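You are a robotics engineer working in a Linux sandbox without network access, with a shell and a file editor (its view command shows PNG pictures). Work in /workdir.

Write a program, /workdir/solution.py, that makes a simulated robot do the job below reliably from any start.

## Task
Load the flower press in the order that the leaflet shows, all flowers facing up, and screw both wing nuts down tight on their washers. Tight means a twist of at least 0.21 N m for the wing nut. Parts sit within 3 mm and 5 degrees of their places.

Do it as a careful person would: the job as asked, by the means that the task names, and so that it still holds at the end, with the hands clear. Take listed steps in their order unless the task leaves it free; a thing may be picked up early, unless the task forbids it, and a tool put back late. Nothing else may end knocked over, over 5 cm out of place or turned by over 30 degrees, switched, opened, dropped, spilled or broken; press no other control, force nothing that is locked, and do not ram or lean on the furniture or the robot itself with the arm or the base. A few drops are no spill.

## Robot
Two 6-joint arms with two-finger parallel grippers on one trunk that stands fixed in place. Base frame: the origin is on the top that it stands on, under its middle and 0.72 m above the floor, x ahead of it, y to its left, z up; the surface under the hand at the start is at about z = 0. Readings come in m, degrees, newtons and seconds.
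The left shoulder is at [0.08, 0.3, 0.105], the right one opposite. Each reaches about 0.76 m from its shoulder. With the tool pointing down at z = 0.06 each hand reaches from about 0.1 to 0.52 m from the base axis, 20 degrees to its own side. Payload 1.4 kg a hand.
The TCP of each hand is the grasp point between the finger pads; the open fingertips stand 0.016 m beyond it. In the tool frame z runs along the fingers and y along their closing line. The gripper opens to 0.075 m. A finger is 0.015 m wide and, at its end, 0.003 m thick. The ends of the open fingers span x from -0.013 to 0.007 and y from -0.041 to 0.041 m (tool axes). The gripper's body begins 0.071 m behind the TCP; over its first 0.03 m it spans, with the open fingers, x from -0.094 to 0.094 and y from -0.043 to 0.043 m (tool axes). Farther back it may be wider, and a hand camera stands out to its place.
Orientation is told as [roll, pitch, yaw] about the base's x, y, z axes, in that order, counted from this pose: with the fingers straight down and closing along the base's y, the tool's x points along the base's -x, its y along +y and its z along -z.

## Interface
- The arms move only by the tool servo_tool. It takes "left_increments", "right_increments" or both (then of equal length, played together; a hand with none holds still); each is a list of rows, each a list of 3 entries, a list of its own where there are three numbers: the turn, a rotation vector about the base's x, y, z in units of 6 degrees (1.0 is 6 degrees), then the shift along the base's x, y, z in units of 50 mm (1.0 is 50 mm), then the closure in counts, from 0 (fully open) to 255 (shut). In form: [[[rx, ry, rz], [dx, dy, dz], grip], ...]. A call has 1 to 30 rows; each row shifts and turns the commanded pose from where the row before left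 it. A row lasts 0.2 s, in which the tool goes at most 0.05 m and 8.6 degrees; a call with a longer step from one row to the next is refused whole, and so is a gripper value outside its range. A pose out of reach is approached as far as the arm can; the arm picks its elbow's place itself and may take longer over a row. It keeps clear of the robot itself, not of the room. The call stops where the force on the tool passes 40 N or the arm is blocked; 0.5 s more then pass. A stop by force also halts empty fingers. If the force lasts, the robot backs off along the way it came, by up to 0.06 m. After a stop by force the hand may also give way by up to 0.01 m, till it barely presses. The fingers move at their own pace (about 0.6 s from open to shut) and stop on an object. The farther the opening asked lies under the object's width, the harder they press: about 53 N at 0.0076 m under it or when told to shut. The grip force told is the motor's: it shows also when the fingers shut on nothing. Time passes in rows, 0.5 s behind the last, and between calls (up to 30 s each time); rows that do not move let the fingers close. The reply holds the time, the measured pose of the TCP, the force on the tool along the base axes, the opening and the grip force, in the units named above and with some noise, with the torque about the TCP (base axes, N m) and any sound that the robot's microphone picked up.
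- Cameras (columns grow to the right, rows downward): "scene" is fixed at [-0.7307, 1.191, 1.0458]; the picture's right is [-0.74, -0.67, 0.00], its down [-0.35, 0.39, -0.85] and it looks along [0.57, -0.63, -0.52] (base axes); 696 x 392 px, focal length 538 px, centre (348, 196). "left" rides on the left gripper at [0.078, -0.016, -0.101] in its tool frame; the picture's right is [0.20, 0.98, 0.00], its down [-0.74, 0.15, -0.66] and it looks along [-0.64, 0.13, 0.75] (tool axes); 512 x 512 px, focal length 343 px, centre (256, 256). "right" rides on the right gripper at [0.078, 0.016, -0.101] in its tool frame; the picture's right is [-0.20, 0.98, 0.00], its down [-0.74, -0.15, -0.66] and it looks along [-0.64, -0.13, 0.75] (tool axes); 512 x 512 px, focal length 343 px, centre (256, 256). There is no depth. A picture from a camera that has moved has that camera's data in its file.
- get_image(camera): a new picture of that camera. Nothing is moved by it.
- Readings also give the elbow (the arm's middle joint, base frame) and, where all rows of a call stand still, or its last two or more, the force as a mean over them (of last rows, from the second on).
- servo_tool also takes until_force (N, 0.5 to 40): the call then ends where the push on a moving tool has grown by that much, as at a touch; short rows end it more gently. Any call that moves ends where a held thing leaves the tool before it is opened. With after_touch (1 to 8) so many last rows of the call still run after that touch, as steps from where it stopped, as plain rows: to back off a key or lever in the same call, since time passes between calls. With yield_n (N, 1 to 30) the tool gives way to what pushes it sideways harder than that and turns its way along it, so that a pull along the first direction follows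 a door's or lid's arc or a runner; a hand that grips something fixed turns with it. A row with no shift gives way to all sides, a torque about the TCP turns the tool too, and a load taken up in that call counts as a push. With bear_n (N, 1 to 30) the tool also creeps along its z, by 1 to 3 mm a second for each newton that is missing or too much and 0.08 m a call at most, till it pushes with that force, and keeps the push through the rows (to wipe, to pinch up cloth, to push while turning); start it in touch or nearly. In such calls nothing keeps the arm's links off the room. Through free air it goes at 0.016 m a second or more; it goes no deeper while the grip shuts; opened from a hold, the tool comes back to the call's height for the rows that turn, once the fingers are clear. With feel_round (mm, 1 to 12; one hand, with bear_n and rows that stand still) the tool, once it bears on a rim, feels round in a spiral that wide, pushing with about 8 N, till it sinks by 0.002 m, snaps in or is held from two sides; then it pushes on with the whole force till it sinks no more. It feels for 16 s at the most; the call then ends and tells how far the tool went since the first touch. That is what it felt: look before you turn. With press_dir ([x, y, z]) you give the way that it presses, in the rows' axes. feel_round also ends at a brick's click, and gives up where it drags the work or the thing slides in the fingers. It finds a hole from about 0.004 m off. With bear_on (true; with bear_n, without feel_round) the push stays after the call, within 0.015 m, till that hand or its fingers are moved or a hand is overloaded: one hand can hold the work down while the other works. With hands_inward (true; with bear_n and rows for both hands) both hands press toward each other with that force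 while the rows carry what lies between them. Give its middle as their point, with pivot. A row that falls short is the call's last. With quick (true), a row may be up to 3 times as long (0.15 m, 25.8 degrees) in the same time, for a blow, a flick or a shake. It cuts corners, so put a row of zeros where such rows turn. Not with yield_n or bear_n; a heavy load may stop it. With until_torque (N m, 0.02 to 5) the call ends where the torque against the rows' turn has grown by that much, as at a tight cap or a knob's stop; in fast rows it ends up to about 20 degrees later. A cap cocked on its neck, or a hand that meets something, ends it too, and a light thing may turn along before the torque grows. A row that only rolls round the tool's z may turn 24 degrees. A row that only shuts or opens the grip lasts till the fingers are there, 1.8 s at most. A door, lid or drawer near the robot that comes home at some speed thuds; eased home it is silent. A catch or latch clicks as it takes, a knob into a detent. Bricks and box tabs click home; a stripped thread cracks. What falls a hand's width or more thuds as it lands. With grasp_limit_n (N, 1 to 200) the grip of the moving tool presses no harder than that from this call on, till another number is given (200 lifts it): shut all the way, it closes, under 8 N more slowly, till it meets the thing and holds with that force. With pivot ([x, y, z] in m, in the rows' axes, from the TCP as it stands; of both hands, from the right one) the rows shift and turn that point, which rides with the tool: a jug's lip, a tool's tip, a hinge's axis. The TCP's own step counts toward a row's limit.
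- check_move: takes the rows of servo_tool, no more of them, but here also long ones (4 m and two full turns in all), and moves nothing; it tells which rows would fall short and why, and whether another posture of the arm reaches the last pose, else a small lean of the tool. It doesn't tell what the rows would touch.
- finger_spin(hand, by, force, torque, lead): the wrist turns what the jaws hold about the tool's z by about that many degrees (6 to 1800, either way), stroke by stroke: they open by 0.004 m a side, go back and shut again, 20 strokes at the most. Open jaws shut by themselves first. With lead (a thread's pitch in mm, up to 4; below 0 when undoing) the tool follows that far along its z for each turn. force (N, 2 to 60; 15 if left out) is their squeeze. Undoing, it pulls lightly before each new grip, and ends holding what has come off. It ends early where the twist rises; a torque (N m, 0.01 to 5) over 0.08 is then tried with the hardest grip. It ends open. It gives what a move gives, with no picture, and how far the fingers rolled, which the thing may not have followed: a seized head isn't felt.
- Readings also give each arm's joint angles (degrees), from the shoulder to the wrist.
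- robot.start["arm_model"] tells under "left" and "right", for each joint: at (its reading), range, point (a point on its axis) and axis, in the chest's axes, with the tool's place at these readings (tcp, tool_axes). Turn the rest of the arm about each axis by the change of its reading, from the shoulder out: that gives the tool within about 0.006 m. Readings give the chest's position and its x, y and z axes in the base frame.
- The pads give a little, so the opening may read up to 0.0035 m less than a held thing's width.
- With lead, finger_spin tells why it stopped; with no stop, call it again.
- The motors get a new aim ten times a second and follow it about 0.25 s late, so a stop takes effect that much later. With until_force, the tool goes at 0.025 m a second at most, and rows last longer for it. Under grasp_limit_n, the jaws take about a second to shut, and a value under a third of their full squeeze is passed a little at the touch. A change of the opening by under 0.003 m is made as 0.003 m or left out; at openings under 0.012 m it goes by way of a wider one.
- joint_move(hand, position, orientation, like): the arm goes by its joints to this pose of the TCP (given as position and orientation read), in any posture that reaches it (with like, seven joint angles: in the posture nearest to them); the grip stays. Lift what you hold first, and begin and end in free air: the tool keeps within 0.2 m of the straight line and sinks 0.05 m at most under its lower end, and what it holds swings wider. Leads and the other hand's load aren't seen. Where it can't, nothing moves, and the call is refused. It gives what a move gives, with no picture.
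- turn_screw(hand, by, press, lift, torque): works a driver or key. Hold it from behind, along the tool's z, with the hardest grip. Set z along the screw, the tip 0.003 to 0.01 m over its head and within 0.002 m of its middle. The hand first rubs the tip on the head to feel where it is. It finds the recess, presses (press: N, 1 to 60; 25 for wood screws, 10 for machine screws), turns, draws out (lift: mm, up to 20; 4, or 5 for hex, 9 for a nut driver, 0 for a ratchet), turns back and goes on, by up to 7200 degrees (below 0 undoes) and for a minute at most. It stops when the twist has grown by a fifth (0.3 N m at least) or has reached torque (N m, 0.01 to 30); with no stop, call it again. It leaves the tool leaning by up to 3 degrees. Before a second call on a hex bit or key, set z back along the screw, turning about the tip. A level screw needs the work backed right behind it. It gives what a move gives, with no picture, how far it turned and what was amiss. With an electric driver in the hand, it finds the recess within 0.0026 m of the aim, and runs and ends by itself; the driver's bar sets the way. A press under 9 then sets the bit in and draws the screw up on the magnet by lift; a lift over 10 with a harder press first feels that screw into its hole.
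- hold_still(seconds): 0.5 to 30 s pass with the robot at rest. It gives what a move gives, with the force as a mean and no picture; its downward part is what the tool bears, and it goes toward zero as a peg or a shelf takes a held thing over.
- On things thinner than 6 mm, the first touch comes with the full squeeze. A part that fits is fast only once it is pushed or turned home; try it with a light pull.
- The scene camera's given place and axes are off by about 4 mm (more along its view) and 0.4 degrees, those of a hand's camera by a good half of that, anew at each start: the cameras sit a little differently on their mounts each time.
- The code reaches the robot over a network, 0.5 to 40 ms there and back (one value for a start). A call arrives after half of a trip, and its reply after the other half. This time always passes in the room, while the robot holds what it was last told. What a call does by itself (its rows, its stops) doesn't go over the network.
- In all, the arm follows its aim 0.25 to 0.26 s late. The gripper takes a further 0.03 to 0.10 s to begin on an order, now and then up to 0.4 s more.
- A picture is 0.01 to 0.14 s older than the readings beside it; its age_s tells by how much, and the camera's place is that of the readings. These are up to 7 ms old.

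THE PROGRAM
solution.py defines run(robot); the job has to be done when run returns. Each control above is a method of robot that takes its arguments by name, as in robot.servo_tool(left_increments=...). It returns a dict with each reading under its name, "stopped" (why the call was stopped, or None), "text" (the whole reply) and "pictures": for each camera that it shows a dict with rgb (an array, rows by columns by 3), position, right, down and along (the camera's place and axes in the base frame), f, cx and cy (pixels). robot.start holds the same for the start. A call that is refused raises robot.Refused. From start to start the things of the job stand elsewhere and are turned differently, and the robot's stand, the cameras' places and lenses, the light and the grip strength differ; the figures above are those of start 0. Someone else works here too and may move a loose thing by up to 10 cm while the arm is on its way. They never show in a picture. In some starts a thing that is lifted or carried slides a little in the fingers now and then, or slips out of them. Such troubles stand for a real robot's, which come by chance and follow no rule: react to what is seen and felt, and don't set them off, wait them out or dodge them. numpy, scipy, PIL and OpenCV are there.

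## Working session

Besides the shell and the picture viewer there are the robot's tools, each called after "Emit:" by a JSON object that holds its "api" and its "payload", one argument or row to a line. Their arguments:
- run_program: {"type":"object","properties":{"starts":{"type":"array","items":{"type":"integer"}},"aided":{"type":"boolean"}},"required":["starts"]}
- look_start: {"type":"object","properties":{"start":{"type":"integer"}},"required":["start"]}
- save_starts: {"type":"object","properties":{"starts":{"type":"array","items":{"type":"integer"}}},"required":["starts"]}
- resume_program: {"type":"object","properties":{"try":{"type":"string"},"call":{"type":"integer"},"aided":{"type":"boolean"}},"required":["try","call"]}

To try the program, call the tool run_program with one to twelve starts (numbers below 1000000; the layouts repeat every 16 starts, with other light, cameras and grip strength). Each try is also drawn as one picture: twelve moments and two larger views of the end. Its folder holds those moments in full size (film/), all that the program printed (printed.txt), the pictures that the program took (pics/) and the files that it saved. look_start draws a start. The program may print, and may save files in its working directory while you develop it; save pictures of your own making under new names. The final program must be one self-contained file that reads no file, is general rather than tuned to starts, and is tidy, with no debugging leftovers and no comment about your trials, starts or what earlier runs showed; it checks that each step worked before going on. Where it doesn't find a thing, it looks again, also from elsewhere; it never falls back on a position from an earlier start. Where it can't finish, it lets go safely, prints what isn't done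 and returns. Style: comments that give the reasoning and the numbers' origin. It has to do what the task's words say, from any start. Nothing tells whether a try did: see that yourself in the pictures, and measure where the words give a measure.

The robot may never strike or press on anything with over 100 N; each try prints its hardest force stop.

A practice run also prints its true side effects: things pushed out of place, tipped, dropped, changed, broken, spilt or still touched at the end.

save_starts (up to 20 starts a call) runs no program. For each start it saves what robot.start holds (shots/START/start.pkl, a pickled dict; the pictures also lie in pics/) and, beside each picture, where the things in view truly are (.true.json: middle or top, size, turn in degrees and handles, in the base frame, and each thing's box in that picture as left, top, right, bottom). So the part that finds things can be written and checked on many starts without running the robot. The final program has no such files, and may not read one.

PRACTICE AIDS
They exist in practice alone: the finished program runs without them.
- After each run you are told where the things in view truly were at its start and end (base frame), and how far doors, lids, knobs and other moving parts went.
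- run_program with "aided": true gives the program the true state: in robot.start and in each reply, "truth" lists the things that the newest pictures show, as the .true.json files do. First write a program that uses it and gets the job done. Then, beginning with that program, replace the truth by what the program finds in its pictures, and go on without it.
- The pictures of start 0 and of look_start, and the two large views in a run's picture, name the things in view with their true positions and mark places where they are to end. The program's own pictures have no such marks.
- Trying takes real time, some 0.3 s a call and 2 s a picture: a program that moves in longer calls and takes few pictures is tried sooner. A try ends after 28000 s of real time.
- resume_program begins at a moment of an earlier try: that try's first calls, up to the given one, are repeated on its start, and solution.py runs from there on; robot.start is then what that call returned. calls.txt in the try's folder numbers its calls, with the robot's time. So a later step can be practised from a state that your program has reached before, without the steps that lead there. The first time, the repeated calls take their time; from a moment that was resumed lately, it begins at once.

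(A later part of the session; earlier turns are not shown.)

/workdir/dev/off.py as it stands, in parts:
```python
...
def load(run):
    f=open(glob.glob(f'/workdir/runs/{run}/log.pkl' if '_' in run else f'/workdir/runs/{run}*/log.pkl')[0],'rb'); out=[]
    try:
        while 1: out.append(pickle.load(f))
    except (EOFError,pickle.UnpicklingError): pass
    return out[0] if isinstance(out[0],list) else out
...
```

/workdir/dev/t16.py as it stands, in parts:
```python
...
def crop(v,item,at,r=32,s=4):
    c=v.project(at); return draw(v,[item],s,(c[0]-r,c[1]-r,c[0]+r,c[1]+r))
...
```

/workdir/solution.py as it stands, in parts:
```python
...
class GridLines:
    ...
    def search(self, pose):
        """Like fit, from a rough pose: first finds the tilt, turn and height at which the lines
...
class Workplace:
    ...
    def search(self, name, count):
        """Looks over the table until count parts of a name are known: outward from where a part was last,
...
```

Emit:
{"api": "run_program", "payload": {
  "starts": [236,237,238,239,240,241,242,243,244,245,246,247]
}}

```text
start 236: the program ran to its end; ended at 1275 s after 928 calls; force stops 0; side effects: none; picture: runs/065_start236/film.png
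truly, at the start (base frame, m): corrugated card pad middle [0.275, 0.395, 0.017], turned 0.0 degrees; flower blotter middle [0.275, 0.023, 0.016], turned 0.0 degrees; corrugated card pad middle [0.275, 0.477, 0.017], turned 0.0 degrees; flower blotter middle [0.275, -0.059, 0.016], turned 0.0 degrees; corrugated card pad middle [0.275, 0.559, 0.017], turned 0.0 degrees; flower blotter middle [0.275, 0.105, 0.016], turned 0.0 degrees; corrugated card pad middle [0.275, 0.641, 0.017], turned 0.0 degrees; flower press lid middle [0.275, -0.14, 0.02], turned 0.0 degrees; washer middle [0.19, 0.225, 0.017], turned -90.0 degrees; washer middle [0.19, 0.175, 0.017], turned -90.0 degrees; wing nut middle [0.12, 0.224, 0.005], turned 137.0 degrees; flower press base middle [0.275, 0.25, 0.033], turned -90.0 degrees; project board middle [0.275, 0.25, 0.008], turned -90.0 degrees; leaflet middle [0.521, 0.223, 0.273], turned -84.0 degrees
truly, at the end (base frame, m): flower blotter middle [0.274, 0.25, 0.029], turned -90.0 degrees; corrugated card pad middle [0.274, 0.249, 0.032], turned -90.0 degrees; flower blotter middle [0.274, 0.249, 0.035], turned -90.0 degrees; corrugated card pad middle [0.274, 0.249, 0.038], turned -90.0 degrees; flower press lid middle [0.275, 0.25, 0.045], turned -90.0 degrees; washer middle [0.274, 0.167, 0.05], turned -91.0 degrees; wing nut middle [0.275, 0.167, 0.06], turned 126.0 degrees; wing nut middle [0.276, 0.333, 0.06], turned 141.0 degrees; flower press base middle [0.275, 0.25, 0.033], turned -90.0 degrees; project board middle [0.275, 0.25, 0.008], turned -90.0 degrees; leaflet middle [0.521, 0.223, 0.273], turned -84.0 degrees; yellow t-shirt middle [0.14, 0.84, 0.032], its own corners (two of the hem, then the upper outer ends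) [[0.144, 0.761, 0.001], [0.141, 0.833, 0.001], [0.244, 0.879, 0.001], [0.065, 0.779, 0.001]], the middle of its top edge [0.165, 0.934, 0.002], 21% lying open
Trying again: the wing nut lies where neither hand gets at it.
The press is loaded as the leaflet shows, and both wing nuts are tight.

start 237: the program ran to its end; ended at 1433 s after 1028 calls; force stops 1, the hardest at 40 N; side effects: none; picture: runs/065_start237/film.png
truly, at the start (base frame, m): corrugated card pad middle [0.275, 0.195, 0.017], turned 0.0 degrees; flower blotter middle [0.275, -0.177, 0.016], turned 0.0 degrees; corrugated card pad middle [0.275, 0.277, 0.017], turned 0.0 degrees; flower blotter middle [0.275, -0.259, 0.016], turned 0.0 degrees; corrugated card pad middle [0.275, 0.359, 0.017], turned 0.0 degrees; flower blotter middle [0.275, -0.095, 0.016], turned 0.0 degrees; corrugated card pad middle [0.275, 0.441, 0.017], turned 0.0 degrees; flower press lid middle [0.275, -0.34, 0.02], turned 0.0 degrees; washer middle [0.19, 0.025, 0.017], turned -90.0 degrees; washer middle [0.19, -0.025, 0.017], turned -90.0 degrees; wing nut middle [0.144, -0.041, 0.006], turned -60.0 degrees; wing nut middle [0.069, 0.044, 0.005], turned 76.0 degrees; flower press base middle [0.275, 0.05, 0.033], turned -90.0 degrees; project board middle [0.275, 0.05, 0.008], turned -90.0 degrees; leaflet middle [0.518, 0.081, 0.273], turned -85.0 degrees; yellow t-shirt middle [0.14, 0.64, 0.032], its own corners (two of the hem, then the upper outer ends) [[0.144, 0.561, 0.001], [0.141, 0.633, 0.001], [0.244, 0.679, 0.001], [0.065, 0.579, 0.001]], the middle of its top edge [0.165, 0.734, 0.002], 21% lying open
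truly, at the end (base frame, m): corrugated card pad middle [0.275, 0.05, 0.02], turned -90.0 degrees; flower blotter middle [0.275, 0.049, 0.023], turned -90.0 degrees; corrugated card pad middle [0.276, 0.049, 0.026], turned -90.0 degrees; flower blotter middle [0.275, 0.049, 0.029], turned -90.0 degrees; corrugated card pad middle [0.275, 0.049, 0.032], turned -90.0 degrees; flower blotter middle [0.275, 0.049, 0.035], turned -90.0 degrees; corrugated card pad middle [0.276, 0.049, 0.038], turned -90.0 degrees; flower press lid middle [0.275, 0.05, 0.045], turned -90.0 degrees; washer middle [0.275, 0.132, 0.05], turned -89.0 degrees; washer middle [0.275, -0.034, 0.05], turned -93.0 degrees; wing nut middle [0.276, 0.133, 0.06], turned 129.0 degrees; wing nut middle [0.275, -0.033, 0.06], turned -164.0 degrees; yellow t-shirt middle [0.14, 0.64, 0.032], its own corners (two of the hem, then the upper outer ends) [[0.144, 0.561, 0.001], [0.141, 0.633, 0.001], [0.244, 0.679, 0.001], [0.065, 0.579, 0.001]], the middle of its top edge [0.165, 0.734, 0.002], 21% lying open
Trying again: the pad has slipped out of the left hand.
Trying again: the left arm cannot follow its path.
Trying again: the wing nut does not show where it was believed to be.
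The press is loaded as the leaflet shows, and both wing nuts are tight.

start 238: the program ran to its end; ended at 1249 s after 875 calls; force stops 0; side effects: none; picture: runs/065_start238/film.png
truly, at the start (base frame, m): corrugated card pad middle [0.275, 0.195, 0.017], turned 0.0 degrees; flower blotter middle [0.275, -0.177, 0.016], turned 0.0 degrees; corrugated card pad middle [0.275, 0.277, 0.017], turned 0.0 degrees; flower blotter middle [0.275, -0.259, 0.016], turned 0.0 degrees; corrugated card pad middle [0.275, 0.359, 0.017], turned 0.0 degrees; flower blotter middle [0.275, -0.095, 0.016], turned 0.0 degrees; corrugated card pad middle [0.275, 0.441, 0.017], turned 0.0 degrees; flower press lid middle [0.275, -0.34, 0.02], turned 0.0 degrees; wing nut middle [0.213, 0.103, 0.011], turned -68.0 degrees; wing nut middle [0.144, 0.09, 0.006], turned 32.0 degrees; flower press base middle [0.275, 0.05, 0.033], turned -90.0 degrees; project board middle [0.275, 0.05, 0.008], turned -90.0 degrees; leaflet middle [0.518, 0.072, 0.273], turned -91.0 degrees; yellow t-shirt middle [0.14, 0.64, 0.032], its own corners (two of the hem, then the upper outer ends) [[0.144, 0.561, 0.001], [0.141, 0.633, 0.001], [0.244, 0.679, 0.001], [0.065, 0.579, 0.001]], the middle of its top edge [0.165, 0.734, 0.002], 21% lying open; gift tag rack middle [0.715, -0.26, 0.147], turned 90.0 degrees; round gift tag middle [0.715, -0.332, 0.154], turned 90.0 degrees
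truly, at the end (base frame, m): corrugated card pad middle [0.275, 0.049, 0.02], turned -90.0 degrees; flower blotter middle [0.275, 0.049, 0.023], turned -90.0 degrees; corrugated card pad middle [0.275, 0.05, 0.026], turned -90.0 degrees; flower blotter middle [0.275, 0.049, 0.029], turned -90.0 degrees; corrugated card pad middle [0.276, 0.05, 0.032], turned -90.0 degrees; flower blotter middle [0.275, 0.051, 0.035], turned -90.0 degrees; corrugated card pad middle [0.275, 0.049, 0.038], turned -90.0 degrees; flower press lid middle [0.275, 0.049, 0.045], turned -90.0 degrees; washer middle [0.275, 0.132, 0.05], turned -120.0 degrees; wing nut middle [0.276, 0.133, 0.06], turned 124.0 degrees; wing nut middle [0.275, -0.033, 0.06], turned -164.0 degrees; yellow t-shirt middle [0.14, 0.64, 0.032], its own corners (two of the hem, then the upper outer ends) [[0.144, 0.561, 0.001], [0.141, 0.633, 0.001], [0.244, 0.679, 0.001], [0.065, 0.579, 0.001]], the middle of its top edge [0.165, 0.734, 0.002], 21% lying open
The press is loaded as the leaflet shows, and both wing nuts are tight.

start 239: the program ran to its end; ended at 1316 s after 935 calls; force stops 0; side effects: none; picture: runs/065_start239/film.png
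truly, at the start (base frame, m): corrugated card pad middle [0.275, 0.195, 0.017], turned 0.0 degrees; flower blotter middle [0.275, -0.177, 0.016], turned 0.0 degrees; corrugated card pad middle [0.275, 0.277, 0.017], turned 0.0 degrees; flower blotter middle [0.275, -0.259, 0.016], turned 0.0 degrees; corrugated card pad middle [0.275, 0.359, 0.017], turned 0.0 degrees; flower blotter middle [0.275, -0.095, 0.016], turned 0.0 degrees; corrugated card pad middle [0.275, 0.441, 0.017], turned 0.0 degrees; flower press lid middle [0.275, -0.34, 0.02], turned 0.0 degrees; washer middle [0.19, 0.025, 0.017], turned -90.0 degrees; washer middle [0.19, -0.025, 0.017], turned -90.0 degrees; wing nut middle [0.09, -0.006, 0.005], turned 150.0 degrees; wing nut middle [0.206, 0.098, 0.011], turned -133.0 degrees; flower press base middle [0.275, 0.05, 0.033], turned -90.0 degrees; project board middle [0.275, 0.05, 0.008], turned -90.0 degrees; leaflet middle [0.508, -0.017, 0.273], turned -87.0 degrees; filled resin mould middle [0.7, 0.33, 0.146], turned 90.0 degrees
truly, at the end (base frame, m): corrugated card pad middle [0.275, 0.05, 0.02], turned -90.0 degrees; flower blotter middle [0.275, 0.05, 0.023], turned -90.0 degrees; corrugated card pad middle [0.276, 0.05, 0.026], turned -90.0 degrees; flower blotter middle [0.275, 0.05, 0.029], turned -90.0 degrees; corrugated card pad middle [0.276, 0.05, 0.032], turned -90.0 degrees; flower blotter middle [0.275, 0.05, 0.035], turned -90.0 degrees; corrugated card pad middle [0.275, 0.05, 0.038], turned -90.0 degrees; flower press lid middle [0.275, 0.05, 0.045], turned -90.0 degrees; washer middle [0.276, 0.133, 0.05], turned -100.0 degrees; wing nut middle [0.276, 0.133, 0.06], turned 131.0 degrees; wing nut middle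 [0.275, -0.033, 0.06], turned -168.0 degrees; yellow t-shirt middle [0.14, 0.64, 0.032], its own corners (two of the hem, then the upper outer ends) [[0.144, 0.561, 0.001], [0.141, 0.633, 0.001], [0.244, 0.679, 0.001], [0.065, 0.579, 0.001]], the middle of its top edge [0.165, 0.734, 0.002], 21% lying open; leaflet middle [0.037, -0.403, -0.187], turned -90.0 degrees; flower press base middle [0.275, 0.05, 0.033], turned -90.0 degrees; project board middle [0.275, 0.05, 0.008], turned -90.0 degrees
The press is loaded as the leaflet shows, and both wing nuts are tight.

start 240: the program ran to its end; ended at 1257 s after 908 calls; force stops 0; side effects: none; picture: runs/065_start240/film.png
truly, at the start (base frame, m): corrugated card pad middle [0.275, 0.195, 0.017], turned 0.0 degrees; flower blotter middle [0.275, -0.177, 0.016], turned 0.0 degrees; corrugated card pad middle [0.275, 0.277, 0.017], turned 0.0 degrees; flower blotter middle [0.275, -0.259, 0.016], turned 0.0 degrees; corrugated card pad middle [0.275, 0.359, 0.017], turned 0.0 degrees; flower blotter middle [0.275, -0.095, 0.016], turned 0.0 degrees; corrugated card pad middle [0.275, 0.441, 0.017], turned 0.0 degrees; flower press lid middle [0.275, -0.34, 0.02], turned 0.0 degrees; wing nut middle [0.088, 0.023, 0.005], turned 50.0 degrees; wing nut middle [0.066, 0.117, 0.005], turned -18.0 degrees; flower press base middle [0.275, 0.05, 0.033], turned -90.0 degrees; project board middle [0.275, 0.05, 0.008], turned -90.0 degrees; leaflet middle [0.502, -0.057, 0.273], turned -91.0 degrees; yellow t-shirt middle [0.14, 0.64, 0.032], its own corners (two of the hem, then the upper outer ends) [[0.144, 0.561, 0.001], [0.141, 0.633, 0.001], [0.244, 0.679, 0.001], [0.065, 0.579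, 0.001]], the middle of its top edge [0.165, 0.734, 0.002], 21% lying open; gift tag rack middle [0.715, -0.26, 0.147], turned 90.0 degrees; round gift tag middle [0.715, -0.26, 0.154], turned 90.0 degrees
truly, at the end (base frame, m): corrugated card pad middle [0.275, 0.049, 0.02], turned -90.0 degrees; flower blotter middle [0.275, 0.049, 0.023], turned -90.0 degrees; corrugated card pad middle [0.275, 0.05, 0.026], turned -90.0 degrees; flower blotter middle [0.275, 0.05, 0.029], turned -90.0 degrees; corrugated card pad middle [0.275, 0.05, 0.032], turned -90.0 degrees; flower blotter middle [0.275, 0.05, 0.035], turned -90.0 degrees; corrugated card pad middle [0.275, 0.05, 0.038], turned -90.0 degrees; flower press lid middle [0.275, 0.049, 0.045], turned -90.0 degrees; washer middle [0.276, 0.132, 0.05], turned -96.0 degrees; washer middle [0.275, -0.033, 0.05], turned -91.0 degrees; wing nut middle [0.275, -0.033, 0.06], turned 176.0 degrees; wing nut middle [0.276, 0.133, 0.06], turned 129.0 degrees; yellow t-shirt middle [0.14, 0.64, 0.032], its own corners (two of the hem, then the upper outer ends) [[0.144, 0.561, 0.001], [0.141, 0.633, 0.001], [0.244, 0.679, 0.001], [0.065, 0.579, 0.001]], the middle of its top edge [0.165, 0.734, 0.002], 21% lying open; flower press base middle [0.275, 0.05, 0.033], turned -90.0 degrees; project board middle [0.275, 0.05, 0.008], turned -90.0 degrees
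The press is loaded as the leaflet shows, and both wing nuts are tight.

start 241: the program ran to its end; ended at 1443 s after 1033 calls; force stops 1, the hardest at 40 N; side effects: none; picture: runs/065_start241/film.png
truly, at the start (base frame, m): corrugated card pad middle [0.275, 0.195, 0.017], turned 0.0 degrees; flower blotter middle [0.275, -0.177, 0.016], turned 0.0 degrees; corrugated card pad middle [0.275, 0.277, 0.017], turned 0.0 degrees; flower blotter middle [0.275, -0.259, 0.016], turned 0.0 degrees; corrugated card pad middle [0.275, 0.359, 0.017], turned 0.0 degrees; flower blotter middle [0.275, -0.095, 0.016], turned 0.0 degrees; corrugated card pad middle [0.275, 0.441, 0.017], turned 0.0 degrees; flower press lid middle [0.275, -0.34, 0.02], turned 0.0 degrees; washer middle [0.19, 0.025, 0.017], turned -90.0 degrees; washer middle [0.19, -0.025, 0.017], turned -90.0 degrees; wing nut middle [0.072, 0.054, 0.005], turned 112.0 degrees; wing nut middle [0.099, 0.158, 0.005], turned 146.0 degrees; flower press base middle [0.275, 0.05, 0.033], turned -90.0 degrees; project board middle [0.275, 0.05, 0.008], turned -90.0 degrees; leaflet middle [0.502, 0.042, 0.273], turned -88.0 degrees; yellow t-shirt middle [0.14, 0.64, 0.032], its own corners (two of the hem, then the upper outer ends) [[0.144, 0.561, 0.001], [0.141, 0.633, 0.001], [0.244, 0.679, 0.001], [0.065, 0.579, 0.001]], the middle of its top edge [0.165, 0.734, 0.002], 21% lying open
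truly, at the end (base frame, m): corrugated card pad middle [0.275, 0.05, 0.02], turned -91.0 degrees; flower blotter middle [0.275, 0.05, 0.023], turned -90.0 degrees; corrugated card pad middle [0.275, 0.05, 0.026], turned -90.0 degrees; flower blotter middle [0.275, 0.049, 0.029], turned -90.0 degrees; corrugated card pad middle [0.275, 0.05, 0.032], turned -90.0 degrees; flower blotter middle [0.275, 0.05, 0.035], turned -90.0 degrees; corrugated card pad middle [0.275, 0.051, 0.038], turned -90.0 degrees; flower press lid middle [0.275, 0.05, 0.045], turned -90.0 degrees; washer middle [0.275, 0.133, 0.05], turned -89.0 degrees; washer middle [0.275, -0.033, 0.05], turned -88.0 degrees; wing nut middle [0.275, -0.033, 0.06], turned -169.0 degrees; wing nut middle [0.276, 0.133, 0.06], turned 121.0 degrees; yellow t-shirt middle [0.14, 0.64, 0.032], its own corners (two of the hem, then the upper outer ends) [[0.144, 0.561, 0.001], [0.141, 0.633, 0.001], [0.244, 0.679, 0.001], [0.065, 0.579, 0.001]], the middle of its top edge [0.165, 0.734, 0.002], 21% lying open
Trying again: the fingers don't get beside the purple blotter.
Trying again: the left arm was stopped: stopped in row 1 (left hand): the force on the tool passed its limit at 40 N (the readings are from after the stop); the commanded pose is now the measured one.
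Trying again: the purple blotter is not where it was seen.
The press is loaded as the leaflet shows, and both wing nuts are tight.

start 242: the program ran to its end; ended at 1251 s after 899 calls; force stops 0; side effects: none; picture: runs/065_start242/film.png
truly, at the start (base frame, m): corrugated card pad middle [0.275, 0.195, 0.017], turned 0.0 degrees; flower blotter middle [0.275, -0.177, 0.016], turned 0.0 degrees; corrugated card pad middle [0.275, 0.277, 0.017], turned 0.0 degrees; flower blotter middle [0.275, -0.259, 0.016], turned 0.0 degrees; corrugated card pad middle [0.275, 0.359, 0.017], turned 0.0 degrees; flower blotter middle [0.275, -0.095, 0.016], turned 0.0 degrees; corrugated card pad middle [0.275, 0.441, 0.017], turned 0.0 degrees; flower press lid middle [0.275, -0.34, 0.02], turned 0.0 degrees; wing nut middle [0.08, 0.009, 0.005], turned -26.0 degrees; flower press base middle [0.275, 0.05, 0.033], turned -90.0 degrees; project board middle [0.275, 0.05, 0.008], turned -90.0 degrees; leaflet middle [0.528, 0.051, 0.273], turned -83.0 degrees; yellow t-shirt middle [0.14, 0.64, 0.032], its own corners (two of the hem, then the upper outer ends) [[0.144, 0.561, 0.001], [0.141, 0.633, 0.001], [0.244, 0.679, 0.001], [0.065, 0.579, 0.001]], the middle of its top edge [0.165, 0.734, 0.002], 21% lying open; gift tag rack middle [0.715, -0.26, 0.147], turned 90.0 degrees; round gift tag middle [0.715, -0.26, 0.154], turned 90.0 degrees; round gift tag middle [0.715, -0.332, 0.154], turned 90.0 degrees
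truly, at the end (base frame, m): corrugated card pad middle [0.275, 0.049, 0.02], turned -90.0 degrees; flower blotter middle [0.274, 0.049, 0.023], turned -90.0 degrees; corrugated card pad middle [0.274, 0.05, 0.026], turned -90.0 degrees; flower blotter middle [0.274, 0.049, 0.029], turned -90.0 degrees; corrugated card pad middle [0.274, 0.05, 0.032], turned -90.0 degrees; flower blotter middle [0.275, 0.049, 0.035], turned -90.0 degrees; corrugated card pad middle [0.275, 0.049, 0.038], turned -90.0 degrees; flower press lid middle [0.274, 0.049, 0.045], turned -90.0 degrees; washer middle [0.275, 0.132, 0.05], turned -92.0 degrees; wing nut middle [0.275, -0.033, 0.06], turned -166.0 degrees; wing nut middle [0.276, 0.133, 0.06], turned 135.0 degrees; yellow t-shirt middle [0.14, 0.64, 0.032], its own corners (two of the hem, then the upper outer ends) [[0.144, 0.561, 0.001], [0.141, 0.633, 0.001], [0.244, 0.679, 0.001], [0.065, 0.579, 0.001]], the middle of its top edge [0.165, 0.734, 0.002], 21% lying open; leaflet middle [0.037, -0.403, -0.187], turned -90.0 degrees; flower press base middle [0.275, 0.05, 0.033], turned -90.0 degrees; project board middle [0.275, 0.05, 0.008], turned -90.0 degrees
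The press is loaded as the leaflet shows, and both wing nuts are tight.

start 243: the program ran to its end; ended at 1336 s after 932 calls; force stops 0; side effects: none; picture: runs/065_start243/film.png
truly, at the start (base frame, m): corrugated card pad middle [0.275, 0.195, 0.017], turned 0.0 degrees; flower blotter middle [0.275, -0.177, 0.016], turned 0.0 degrees; corrugated card pad middle [0.275, 0.277, 0.017], turned 0.0 degrees; flower blotter middle [0.275, -0.259, 0.016], turned 0.0 degrees; corrugated card pad middle [0.275, 0.359, 0.017], turned 0.0 degrees; flower blotter middle [0.275, -0.095, 0.016], turned 0.0 degrees; corrugated card pad middle [0.275, 0.441, 0.017], turned 0.0 degrees; flower press lid middle [0.275, -0.34, 0.02], turned 0.0 degrees; wing nut middle [0.157, 0.127, 0.01], turned -28.0 degrees; wing nut middle [0.067, 0.118, 0.005], turned -119.0 degrees; flower press base middle [0.275, 0.05, 0.033], turned -90.0 degrees; project board middle [0.275, 0.05, 0.008], turned -90.0 degrees; leaflet middle [0.529, 0.102, 0.273], turned -96.0 degrees; filled resin mould middle [0.7, 0.33, 0.146], turned 90.0 degrees; yellow t-shirt middle [0.14, 0.64, 0.032], its own corners (two of the hem, then the upper outer ends) [[0.144, 0.561, 0.001], [0.141, 0.633, 0.001], [0.244, 0.679, 0.001], [0.065, 0.579, 0.001]], the middle of its top edge [0.165, 0.734, 0.002], 21% lying open; gift tag rack middle [0.715, -0.26, 0.147], turned 90.0 degrees
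truly, at the end (base frame, m): corrugated card pad middle [0.275, 0.049, 0.02], turned -90.0 degrees; flower blotter middle [0.275, 0.05, 0.023], turned -90.0 degrees; corrugated card pad middle [0.275, 0.05, 0.026], turned -90.0 degrees; corrugated card pad middle [0.274, 0.05, 0.032], turned -90.0 degrees; flower blotter middle [0.274, 0.05, 0.035], turned -90.0 degrees; corrugated card pad middle [0.276, 0.05, 0.038], turned -90.0 degrees; flower press lid middle [0.275, 0.049, 0.045], turned -90.0 degrees; washer middle [0.276, 0.133, 0.05], turned -89.0 degrees; wing nut middle [0.275, -0.033, 0.06], turned -165.0 degrees; wing nut middle [0.276, 0.133, 0.06], turned 129.0 degrees; yellow t-shirt middle [0.14, 0.64, 0.032], its own corners (two of the hem, then the upper outer ends) [[0.144, 0.561, 0.001], [0.141, 0.633, 0.001], [0.244, 0.679, 0.001], [0.065, 0.579, 0.001]], the middle of its top edge [0.165, 0.734, 0.002], 21% lying open; leaflet middle [0.037, -0.403, -0.187], turned -90.0 degrees; flower press base middle [0.275, 0.05, 0.033], turned -90.0 degrees; project board middle [0.275, 0.05, 0.008], turned -90.0 degrees
The press is loaded as the leaflet shows, and both wing nuts are tight.

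start 244: the program ran to its end; ended at 1362 s after 989 calls; force stops 1, the hardest at 46 N; side effects: none; picture: runs/065_start244/film.png
truly, at the start (base frame, m): corrugated card pad middle [0.275, 0.195, 0.017], turned 0.0 degrees; flower blotter middle [0.275, -0.177, 0.016], turned 0.0 degrees; corrugated card pad middle [0.275, 0.277, 0.017], turned 0.0 degrees; flower blotter middle [0.275, -0.259, 0.016], turned 0.0 degrees; corrugated card pad middle [0.275, 0.359, 0.017], turned 0.0 degrees; flower blotter middle [0.275, -0.095, 0.016], turned 0.0 degrees; corrugated card pad middle [0.275, 0.441, 0.017], turned 0.0 degrees; flower press lid middle [0.275, -0.34, 0.02], turned 0.0 degrees; washer middle [0.19, 0.025, 0.017], turned -90.0 degrees; washer middle [0.19, -0.025, 0.017], turned -90.0 degrees; wing nut middle [0.14, 0.143, 0.005], turned -67.0 degrees; wing nut middle [0.149, 0.058, 0.008], turned -102.0 degrees; flower press base middle [0.275, 0.05, 0.033], turned -90.0 degrees; project board middle [0.275, 0.05, 0.008], turned -90.0 degrees; leaflet middle [0.518, 0.123, 0.273], turned -89.0 degrees; yellow t-shirt middle [0.14, 0.64, 0.032], its own corners (two of the hem, then the upper outer ends) [[0.144, 0.561, 0.001], [0.141, 0.633, 0.001], [0.244, 0.679, 0.001], [0.065, 0.579, 0.001]], the middle of its top edge [0.165, 0.734, 0.002], 21% lying open
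truly, at the end (base frame, m): corrugated card pad middle [0.276, 0.049, 0.02], turned -90.0 degrees; flower blotter middle [0.276, 0.049, 0.023], turned -90.0 degrees; corrugated card pad middle [0.275, 0.05, 0.026], turned -90.0 degrees; flower blotter middle [0.276, 0.049, 0.029], turned -90.0 degrees; corrugated card pad middle [0.276, 0.05, 0.032], turned -90.0 degrees; corrugated card pad middle [0.275, 0.05, 0.038], turned -90.0 degrees; flower press lid middle [0.275, 0.049, 0.045], turned -90.0 degrees; washer middle [0.276, 0.133, 0.05], turned -89.0 degrees; wing nut middle [0.276, 0.133, 0.06], turned 134.0 degrees; wing nut middle [0.275, -0.033, 0.06], turned 178.0 degrees; yellow t-shirt middle [0.14, 0.64, 0.032], its own corners (two of the hem, then the upper outer ends) [[0.144, 0.561, 0.001], [0.141, 0.633, 0.001], [0.244, 0.679, 0.001], [0.065, 0.579, 0.001]], the middle of its top edge [0.165, 0.734, 0.002], 21% lying open; flower press base middle [0.275, 0.05, 0.033], turned -90.0 degrees; project board middle [0.275, 0.05, 0.008], turned -90.0 degrees; leaflet middle [0.518, 0.123, 0.273], turned -89.0 degrees
Trying again: the yellow blotter has slipped out of the right hand.
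Trying again: the yellow blotter lies where neither hand gets at it.
Trying again: the purple blotter has slipped out of the left hand.
The press is loaded as the leaflet shows, and both wing nuts are tight.

start 245: the program ran to its end; ended at 2312 s after 1599 calls; force stops 0; side effects: none; picture: runs/065_start245/film.png
truly, at the start (base frame, m): corrugated card pad middle [0.275, 0.195, 0.017], turned 0.0 degrees; flower blotter middle [0.275, -0.177, 0.016], turned 0.0 degrees; corrugated card pad middle [0.275, 0.277, 0.017], turned 0.0 degrees; flower blotter middle [0.275, -0.259, 0.016], turned 0.0 degrees; corrugated card pad middle [0.275, 0.359, 0.017], turned 0.0 degrees; flower blotter middle [0.275, -0.095, 0.016], turned 0.0 degrees; corrugated card pad middle [0.275, 0.441, 0.017], turned 0.0 degrees; flower press lid middle [0.275, -0.34, 0.02], turned 0.0 degrees; washer middle [0.19, 0.025, 0.017], turned -90.0 degrees; washer middle [0.19, -0.025, 0.017], turned -90.0 degrees; wing nut middle [0.096, 0.089, 0.005], turned 111.0 degrees; wing nut middle [0.114, 0.153, 0.005], turned -105.0 degrees; flower press base middle [0.275, 0.05, 0.033], turned -90.0 degrees; project board middle [0.275, 0.05, 0.008], turned -90.0 degrees; leaflet middle [0.524, 0.063, 0.273], turned -90.0 degrees; yellow t-shirt middle [0.14, 0.64, 0.032], its own corners (two of the hem, then the upper outer ends) [[0.144, 0.561, 0.001], [0.141, 0.633, 0.001], [0.244, 0.679, 0.001], [0.065, 0.579, 0.001]], the middle of its top edge [0.165, 0.734, 0.002], 21% lying open
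truly, at the end (base frame, m): corrugated card pad middle [0.274, 0.05, 0.02], turned -90.0 degrees; flower blotter middle [0.274, 0.051, 0.023], turned -90.0 degrees; corrugated card pad middle [0.274, 0.049, 0.026], turned -90.0 degrees; flower blotter middle [0.275, 0.049, 0.029], turned -90.0 degrees; corrugated card pad middle [0.275, 0.05, 0.032], turned -90.0 degrees; flower blotter middle [0.275, 0.05, 0.035], turned -90.0 degrees; corrugated card pad middle [0.275, 0.05, 0.038], turned -90.0 degrees; flower press lid middle [0.275, 0.051, 0.045], turned -90.0 degrees; washer middle [0.276, 0.133, 0.05], turned -93.0 degrees; wing nut middle [0.275, -0.033, 0.06], turned -172.0 degrees; wing nut middle [0.276, 0.133, 0.06], turned 133.0 degrees; yellow t-shirt middle [0.14, 0.64, 0.032], its own corners (two of the hem, then the upper outer ends) [[0.144, 0.561, 0.001], [0.141, 0.633, 0.001], [0.244, 0.679, 0.001], [0.065, 0.579, 0.001]], the middle of its top edge [0.165, 0.734, 0.002], 21% lying open; flower press base middle [0.275, 0.05, 0.033], turned -90.0 degrees; project board middle [0.275, 0.05, 0.008], turned -90.0 degrees
Trying again: no pink blotter is to be found.
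Trying again: no pink blotter is to be found.
Trying again: no pink blotter is to be found.
Trying again: no pink blotter is to be found.
Trying again: no pink blotter is to be found.
The press is loaded as the leaflet shows, and both wing nuts are tight.

start 246: the program ran to its end; ended at 1349 s after 965 calls; force stops 0; side effects: none; picture: runs/065_start246/film.png
truly, at the start (base frame, m): corrugated card pad middle [0.275, 0.195, 0.017], turned 0.0 degrees; flower blotter middle [0.275, -0.177, 0.016], turned 0.0 degrees; corrugated card pad middle [0.275, 0.277, 0.017], turned 0.0 degrees; flower blotter middle [0.275, -0.259, 0.016], turned 0.0 degrees; corrugated card pad middle [0.275, 0.359, 0.017], turned 0.0 degrees; flower blotter middle [0.275, -0.095, 0.016], turned 0.0 degrees; corrugated card pad middle [0.275, 0.441, 0.017], turned 0.0 degrees; flower press lid middle [0.275, -0.34, 0.02], turned 0.0 degrees; wing nut middle [0.21, 0.119, 0.011], turned 34.0 degrees; wing nut middle [0.097, -0.013, 0.005], turned -6.0 degrees; flower press base middle [0.275, 0.05, 0.033], turned -90.0 degrees; project board middle [0.275, 0.05, 0.008], turned -90.0 degrees; leaflet middle [0.516, 0.024, 0.273], turned -94.0 degrees; yellow t-shirt middle [0.14, 0.64, 0.032], its own corners (two of the hem, then the upper outer ends) [[0.144, 0.561, 0.001], [0.141, 0.633, 0.001], [0.244, 0.679, 0.001], [0.065, 0.579, 0.001]], the middle of its top edge [0.165, 0.734, 0.002], 21% lying open; gift tag rack middle [0.715, -0.26, 0.147], turned 90.0 degrees; round gift tag middle [0.715, -0.332, 0.154], turned 90.0 degrees
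truly, at the end (base frame, m): corrugated card pad middle [0.275, 0.049, 0.02], turned -90.0 degrees; flower blotter middle [0.276, 0.049, 0.023], turned -90.0 degrees; corrugated card pad middle [0.275, 0.049, 0.026], turned -90.0 degrees; flower blotter middle [0.275, 0.05, 0.029], turned -91.0 degrees; corrugated card pad middle [0.276, 0.049, 0.032], turned -90.0 degrees; flower blotter middle [0.276, 0.049, 0.035], turned -90.0 degrees; corrugated card pad middle [0.275, 0.05, 0.038], turned -91.0 degrees; flower press lid middle [0.275, 0.05, 0.045], turned -91.0 degrees; washer middle [0.275, 0.133, 0.051], turned -92.0 degrees; wing nut middle [0.275, -0.033, 0.06], turned -166.0 degrees; wing nut middle [0.276, 0.133, 0.06], turned 133.0 degrees; yellow t-shirt middle [0.14, 0.64, 0.032], its own corners (two of the hem, then the upper outer ends) [[0.144, 0.561, 0.001], [0.141, 0.633, 0.001], [0.244, 0.679, 0.001], [0.065, 0.579, 0.001]], the middle of its top edge [0.165, 0.734, 0.002], 21% lying open; flower press base middle [0.275, 0.05, 0.033], turned -90.0 degrees; project board middle [0.275, 0.05, 0.008], turned -90.0 degrees
The press is loaded as the leaflet shows, and both wing nuts are tight.

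start 247: the program ran to its end; ended at 1436 s after 1025 calls; force stops 0; side effects: none; picture: runs/065_start247/film.png
truly, at the start (base frame, m): corrugated card pad middle [0.275, 0.195, 0.017], turned 0.0 degrees; flower blotter middle [0.275, -0.177, 0.016], turned 0.0 degrees; corrugated card pad middle [0.275, 0.277, 0.017], turned 0.0 degrees; flower blotter middle [0.275, -0.259, 0.016], turned 0.0 degrees; corrugated card pad middle [0.275, 0.359, 0.017], turned 0.0 degrees; flower blotter middle [0.275, -0.095, 0.016], turned 0.0 degrees; corrugated card pad middle [0.275, 0.441, 0.017], turned 0.0 degrees; flower press lid middle [0.275, -0.34, 0.02], turned 0.0 degrees; wing nut middle [0.121, -0.071, 0.005], turned 115.0 degrees; flower press base middle [0.275, 0.05, 0.033], turned -90.0 degrees; project board middle [0.275, 0.05, 0.008], turned -90.0 degrees; leaflet middle [0.509, 0.02, 0.273], turned -94.0 degrees; yellow t-shirt middle [0.14, 0.64, 0.032], its own corners (two of the hem, then the upper outer ends) [[0.144, 0.561, 0.001], [0.141, 0.633, 0.001], [0.244, 0.679, 0.001], [0.065, 0.579, 0.001]], the middle of its top edge [0.165, 0.734, 0.002], 21% lying open; gift tag rack middle [0.715, -0.26, 0.147], turned 90.0 degrees; round gift tag middle [0.715, -0.332, 0.154], turned 90.0 degrees; round gift tag middle [0.715, -0.26, 0.154], turned 90.0 degrees
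truly, at the end (base frame, m): corrugated card pad middle [0.275, 0.049, 0.02], turned -90.0 degrees; flower blotter middle [0.274, 0.05, 0.023], turned -90.0 degrees; corrugated card pad middle [0.275, 0.049, 0.026], turned -90.0 degrees; flower blotter middle [0.275, 0.05, 0.029], turned -90.0 degrees; corrugated card pad middle [0.274, 0.049, 0.032], turned -90.0 degrees; flower blotter middle [0.275, 0.05, 0.035], turned -90.0 degrees; corrugated card pad middle [0.275, 0.049, 0.038], turned -90.0 degrees; flower press lid middle [0.275, 0.049, 0.045], turned -90.0 degrees; washer middle [0.275, 0.132, 0.05], turned -100.0 degrees; wing nut middle [0.276, 0.133, 0.06], turned -37.0 degrees; yellow t-shirt middle [0.14, 0.64, 0.032], its own corners (two of the hem, then the upper outer ends) [[0.144, 0.561, 0.001], [0.141, 0.633, 0.001], [0.244, 0.679, 0.001], [0.065, 0.579, 0.001]], the middle of its top edge [0.165, 0.734, 0.002], 21% lying open; leaflet middle [0.037, -0.403, -0.187], turned -90.0 degrees
Trying again: the wing nut is not on its bolt.
The press is loaded as the leaflet shows, and both wing nuts are tight.
```

```bash
cd /workdir; md5sum solution.py; python3 - <<'E'
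import glob,json,re,numpy as np
from PIL import Image, ImageDraw
S=Image.new('RGB',(6*260,4*260))
for i,s in enumerate(range(236,248)):
    fs=sorted(glob.glob(f'runs/065_start{s}/pics/*_[lr]*.png'),key=lambda f:int(re.search(r'/(\d+)_[lr]',f).group(1)))
    y0=.25 if s%16==12 else .05
    for j,y in enumerate((y0-.083,y0+.083)):
        for f in fs[::-1]:
            c=json.load(open(f[:-4]+'.json')); d=np.array([.275,y,.056])-c['position']
            if np.linalg.norm(d[:2])<.12 and np.linalg.norm(d)<.17 and d@c['along']>0:
                u=c['cx']+c['f']*(d@c['right'])/(d@c['along']); v=c['cy']+c['f']*(d@c['down'])/(d@c['along'])
                if 150<u<360 and 100<v<300: break
        im=Image.open(f).convert('RGB').crop((int(u-75),int(v-75),int(u+75),int(v+75))).resize((260,260),Image.LANCZOS)
        ImageDraw.Draw(im).text((4,4),f"{s} {f.split('/')[-1][:-4]}",fill=(255,0,0))
        k=2*i+j; S.paste(im,((k%6)*260,(k//6)*260))
S.save('/tmp/s.png')
E
```

```text
b5989f398bbca41eafd9cb09880d3deb  solution.py
```

View /tmp/s.png

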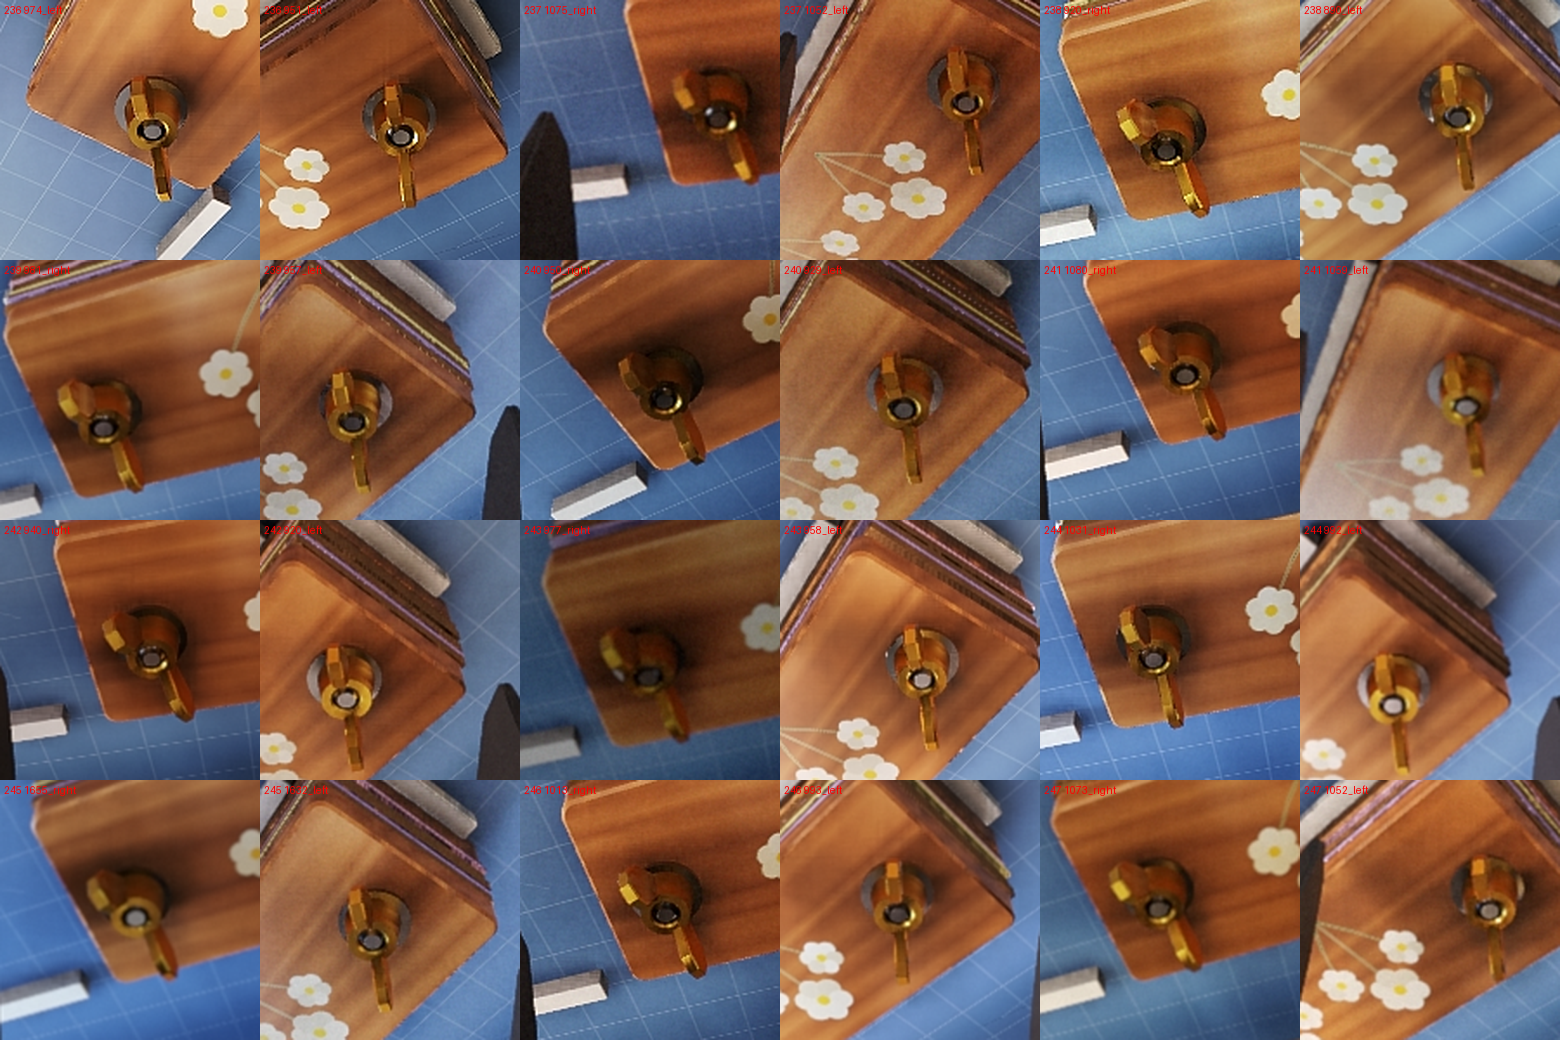

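```bash
cd /workdir; python3 - <<'E'
import glob,json,re,numpy as np
from PIL import Image, ImageDraw
fs=sorted(glob.glob('runs/065_start245/pics/*_[lr]*.png'),key=lambda f:int(re.search(r'/(\d+)_[lr]',f).group(1)))
out=[]
for f in fs:
    n=int(re.search(r'/(\d+)_[lr]',f).group(1))
    if n==0 or n>900: continue
    c=json.load(open(f[:-4]+'.json')); d=np.array([.275,-.177,.017])-c['position']
    if np.linalg.norm(d)<.3 and d@c['along']>0:
        u=c['cx']+c['f']*(d@c['right'])/(d@c['along']); v=c['cy']+c['f']*(d@c['down'])/(d@c['along'])
        if 60<u<450 and 20<v<300: out.append(f)
print([f.split('/')[-1][:-4] for f in out])
S=Image.new('RGB',(4*384,3*384))
for k,f in enumerate(out[:12]):
    im=Image.open(f).convert('RGB').resize((384,384)); ImageDraw.Draw(im).text((4,4),f.split('/')[-1][:-4],fill=(255,0,0)); S.paste(im,((k%4)*384,(k//4)*384))
S.save('/tmp/s.png')
E
```

```text
['008_right', '011_right', '015_right', '019_right', '030_right', '116_left', '119_left', '122_left', '139_right', '142_right', '145_right', '149_right', '159_left', '162_left', '164_left', '201_right', '222_right', '257_right', '296_right', '308_right', '351_right', '371_right', '405_right', '443_right', '455_right', '496_right', '516_right', '550_right', '587_right', '598_right', '640_right', '659_right', '692_right', '729_right', '741_right', '782_right', '801_right', '834_right', '871_right', '882_right']
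```

View /tmp/s.png

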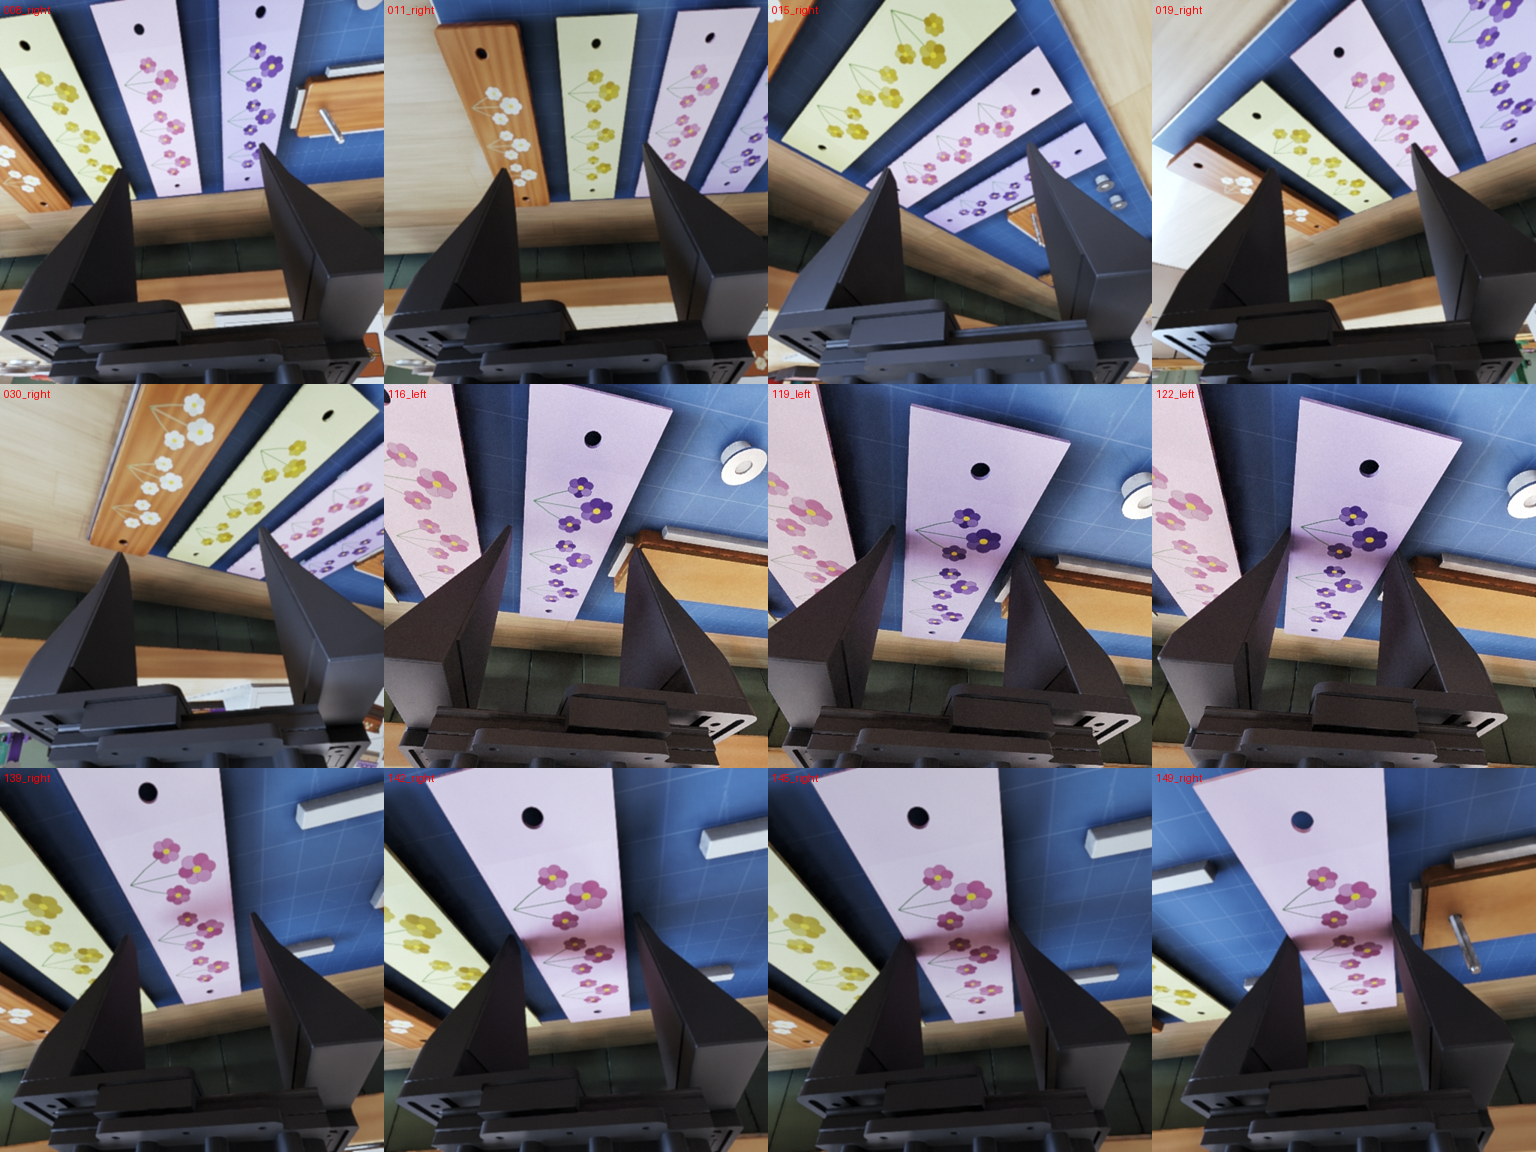

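```bash
cd /workdir; python3 - <<'E'
import glob,json,re,numpy as np
from PIL import Image, ImageDraw
num=lambda f:int(re.search(r'/(\d+)_[lr]',f).group(1))
fs=sorted(glob.glob('runs/065_start245/pics/*_[lr]*.png'),key=num)
print([num(f) for f in fs if 160<num(f)<240 or 860<num(f)<960])
out=[f for f in fs if 163<num(f)<240][:10]+[f for f in fs if 890<num(f)<960][:10]
S=Image.new('RGB',(5*320,4*320))
for k,f in enumerate(out[:20]):
    im=Image.open(f).convert('RGB').resize((320,320)); ImageDraw.Draw(im).text((4,4),f.split('/')[-1][:-4],fill=(255,0,0)); S.paste(im,((k%5)*320,(k//5)*320))
S.save('/tmp/s.png')
E
```

```text
[162, 164, 168, 175, 182, 185, 187, 190, 193, 196, 201, 207, 211, 214, 217, 222, 229, 233, 239, 862, 867, 871, 876, 882, 887, 891, 896, 902, 906, 908, 910, 914, 916, 918, 922, 926, 932, 939, 942, 944, 948, 957, 959]
```

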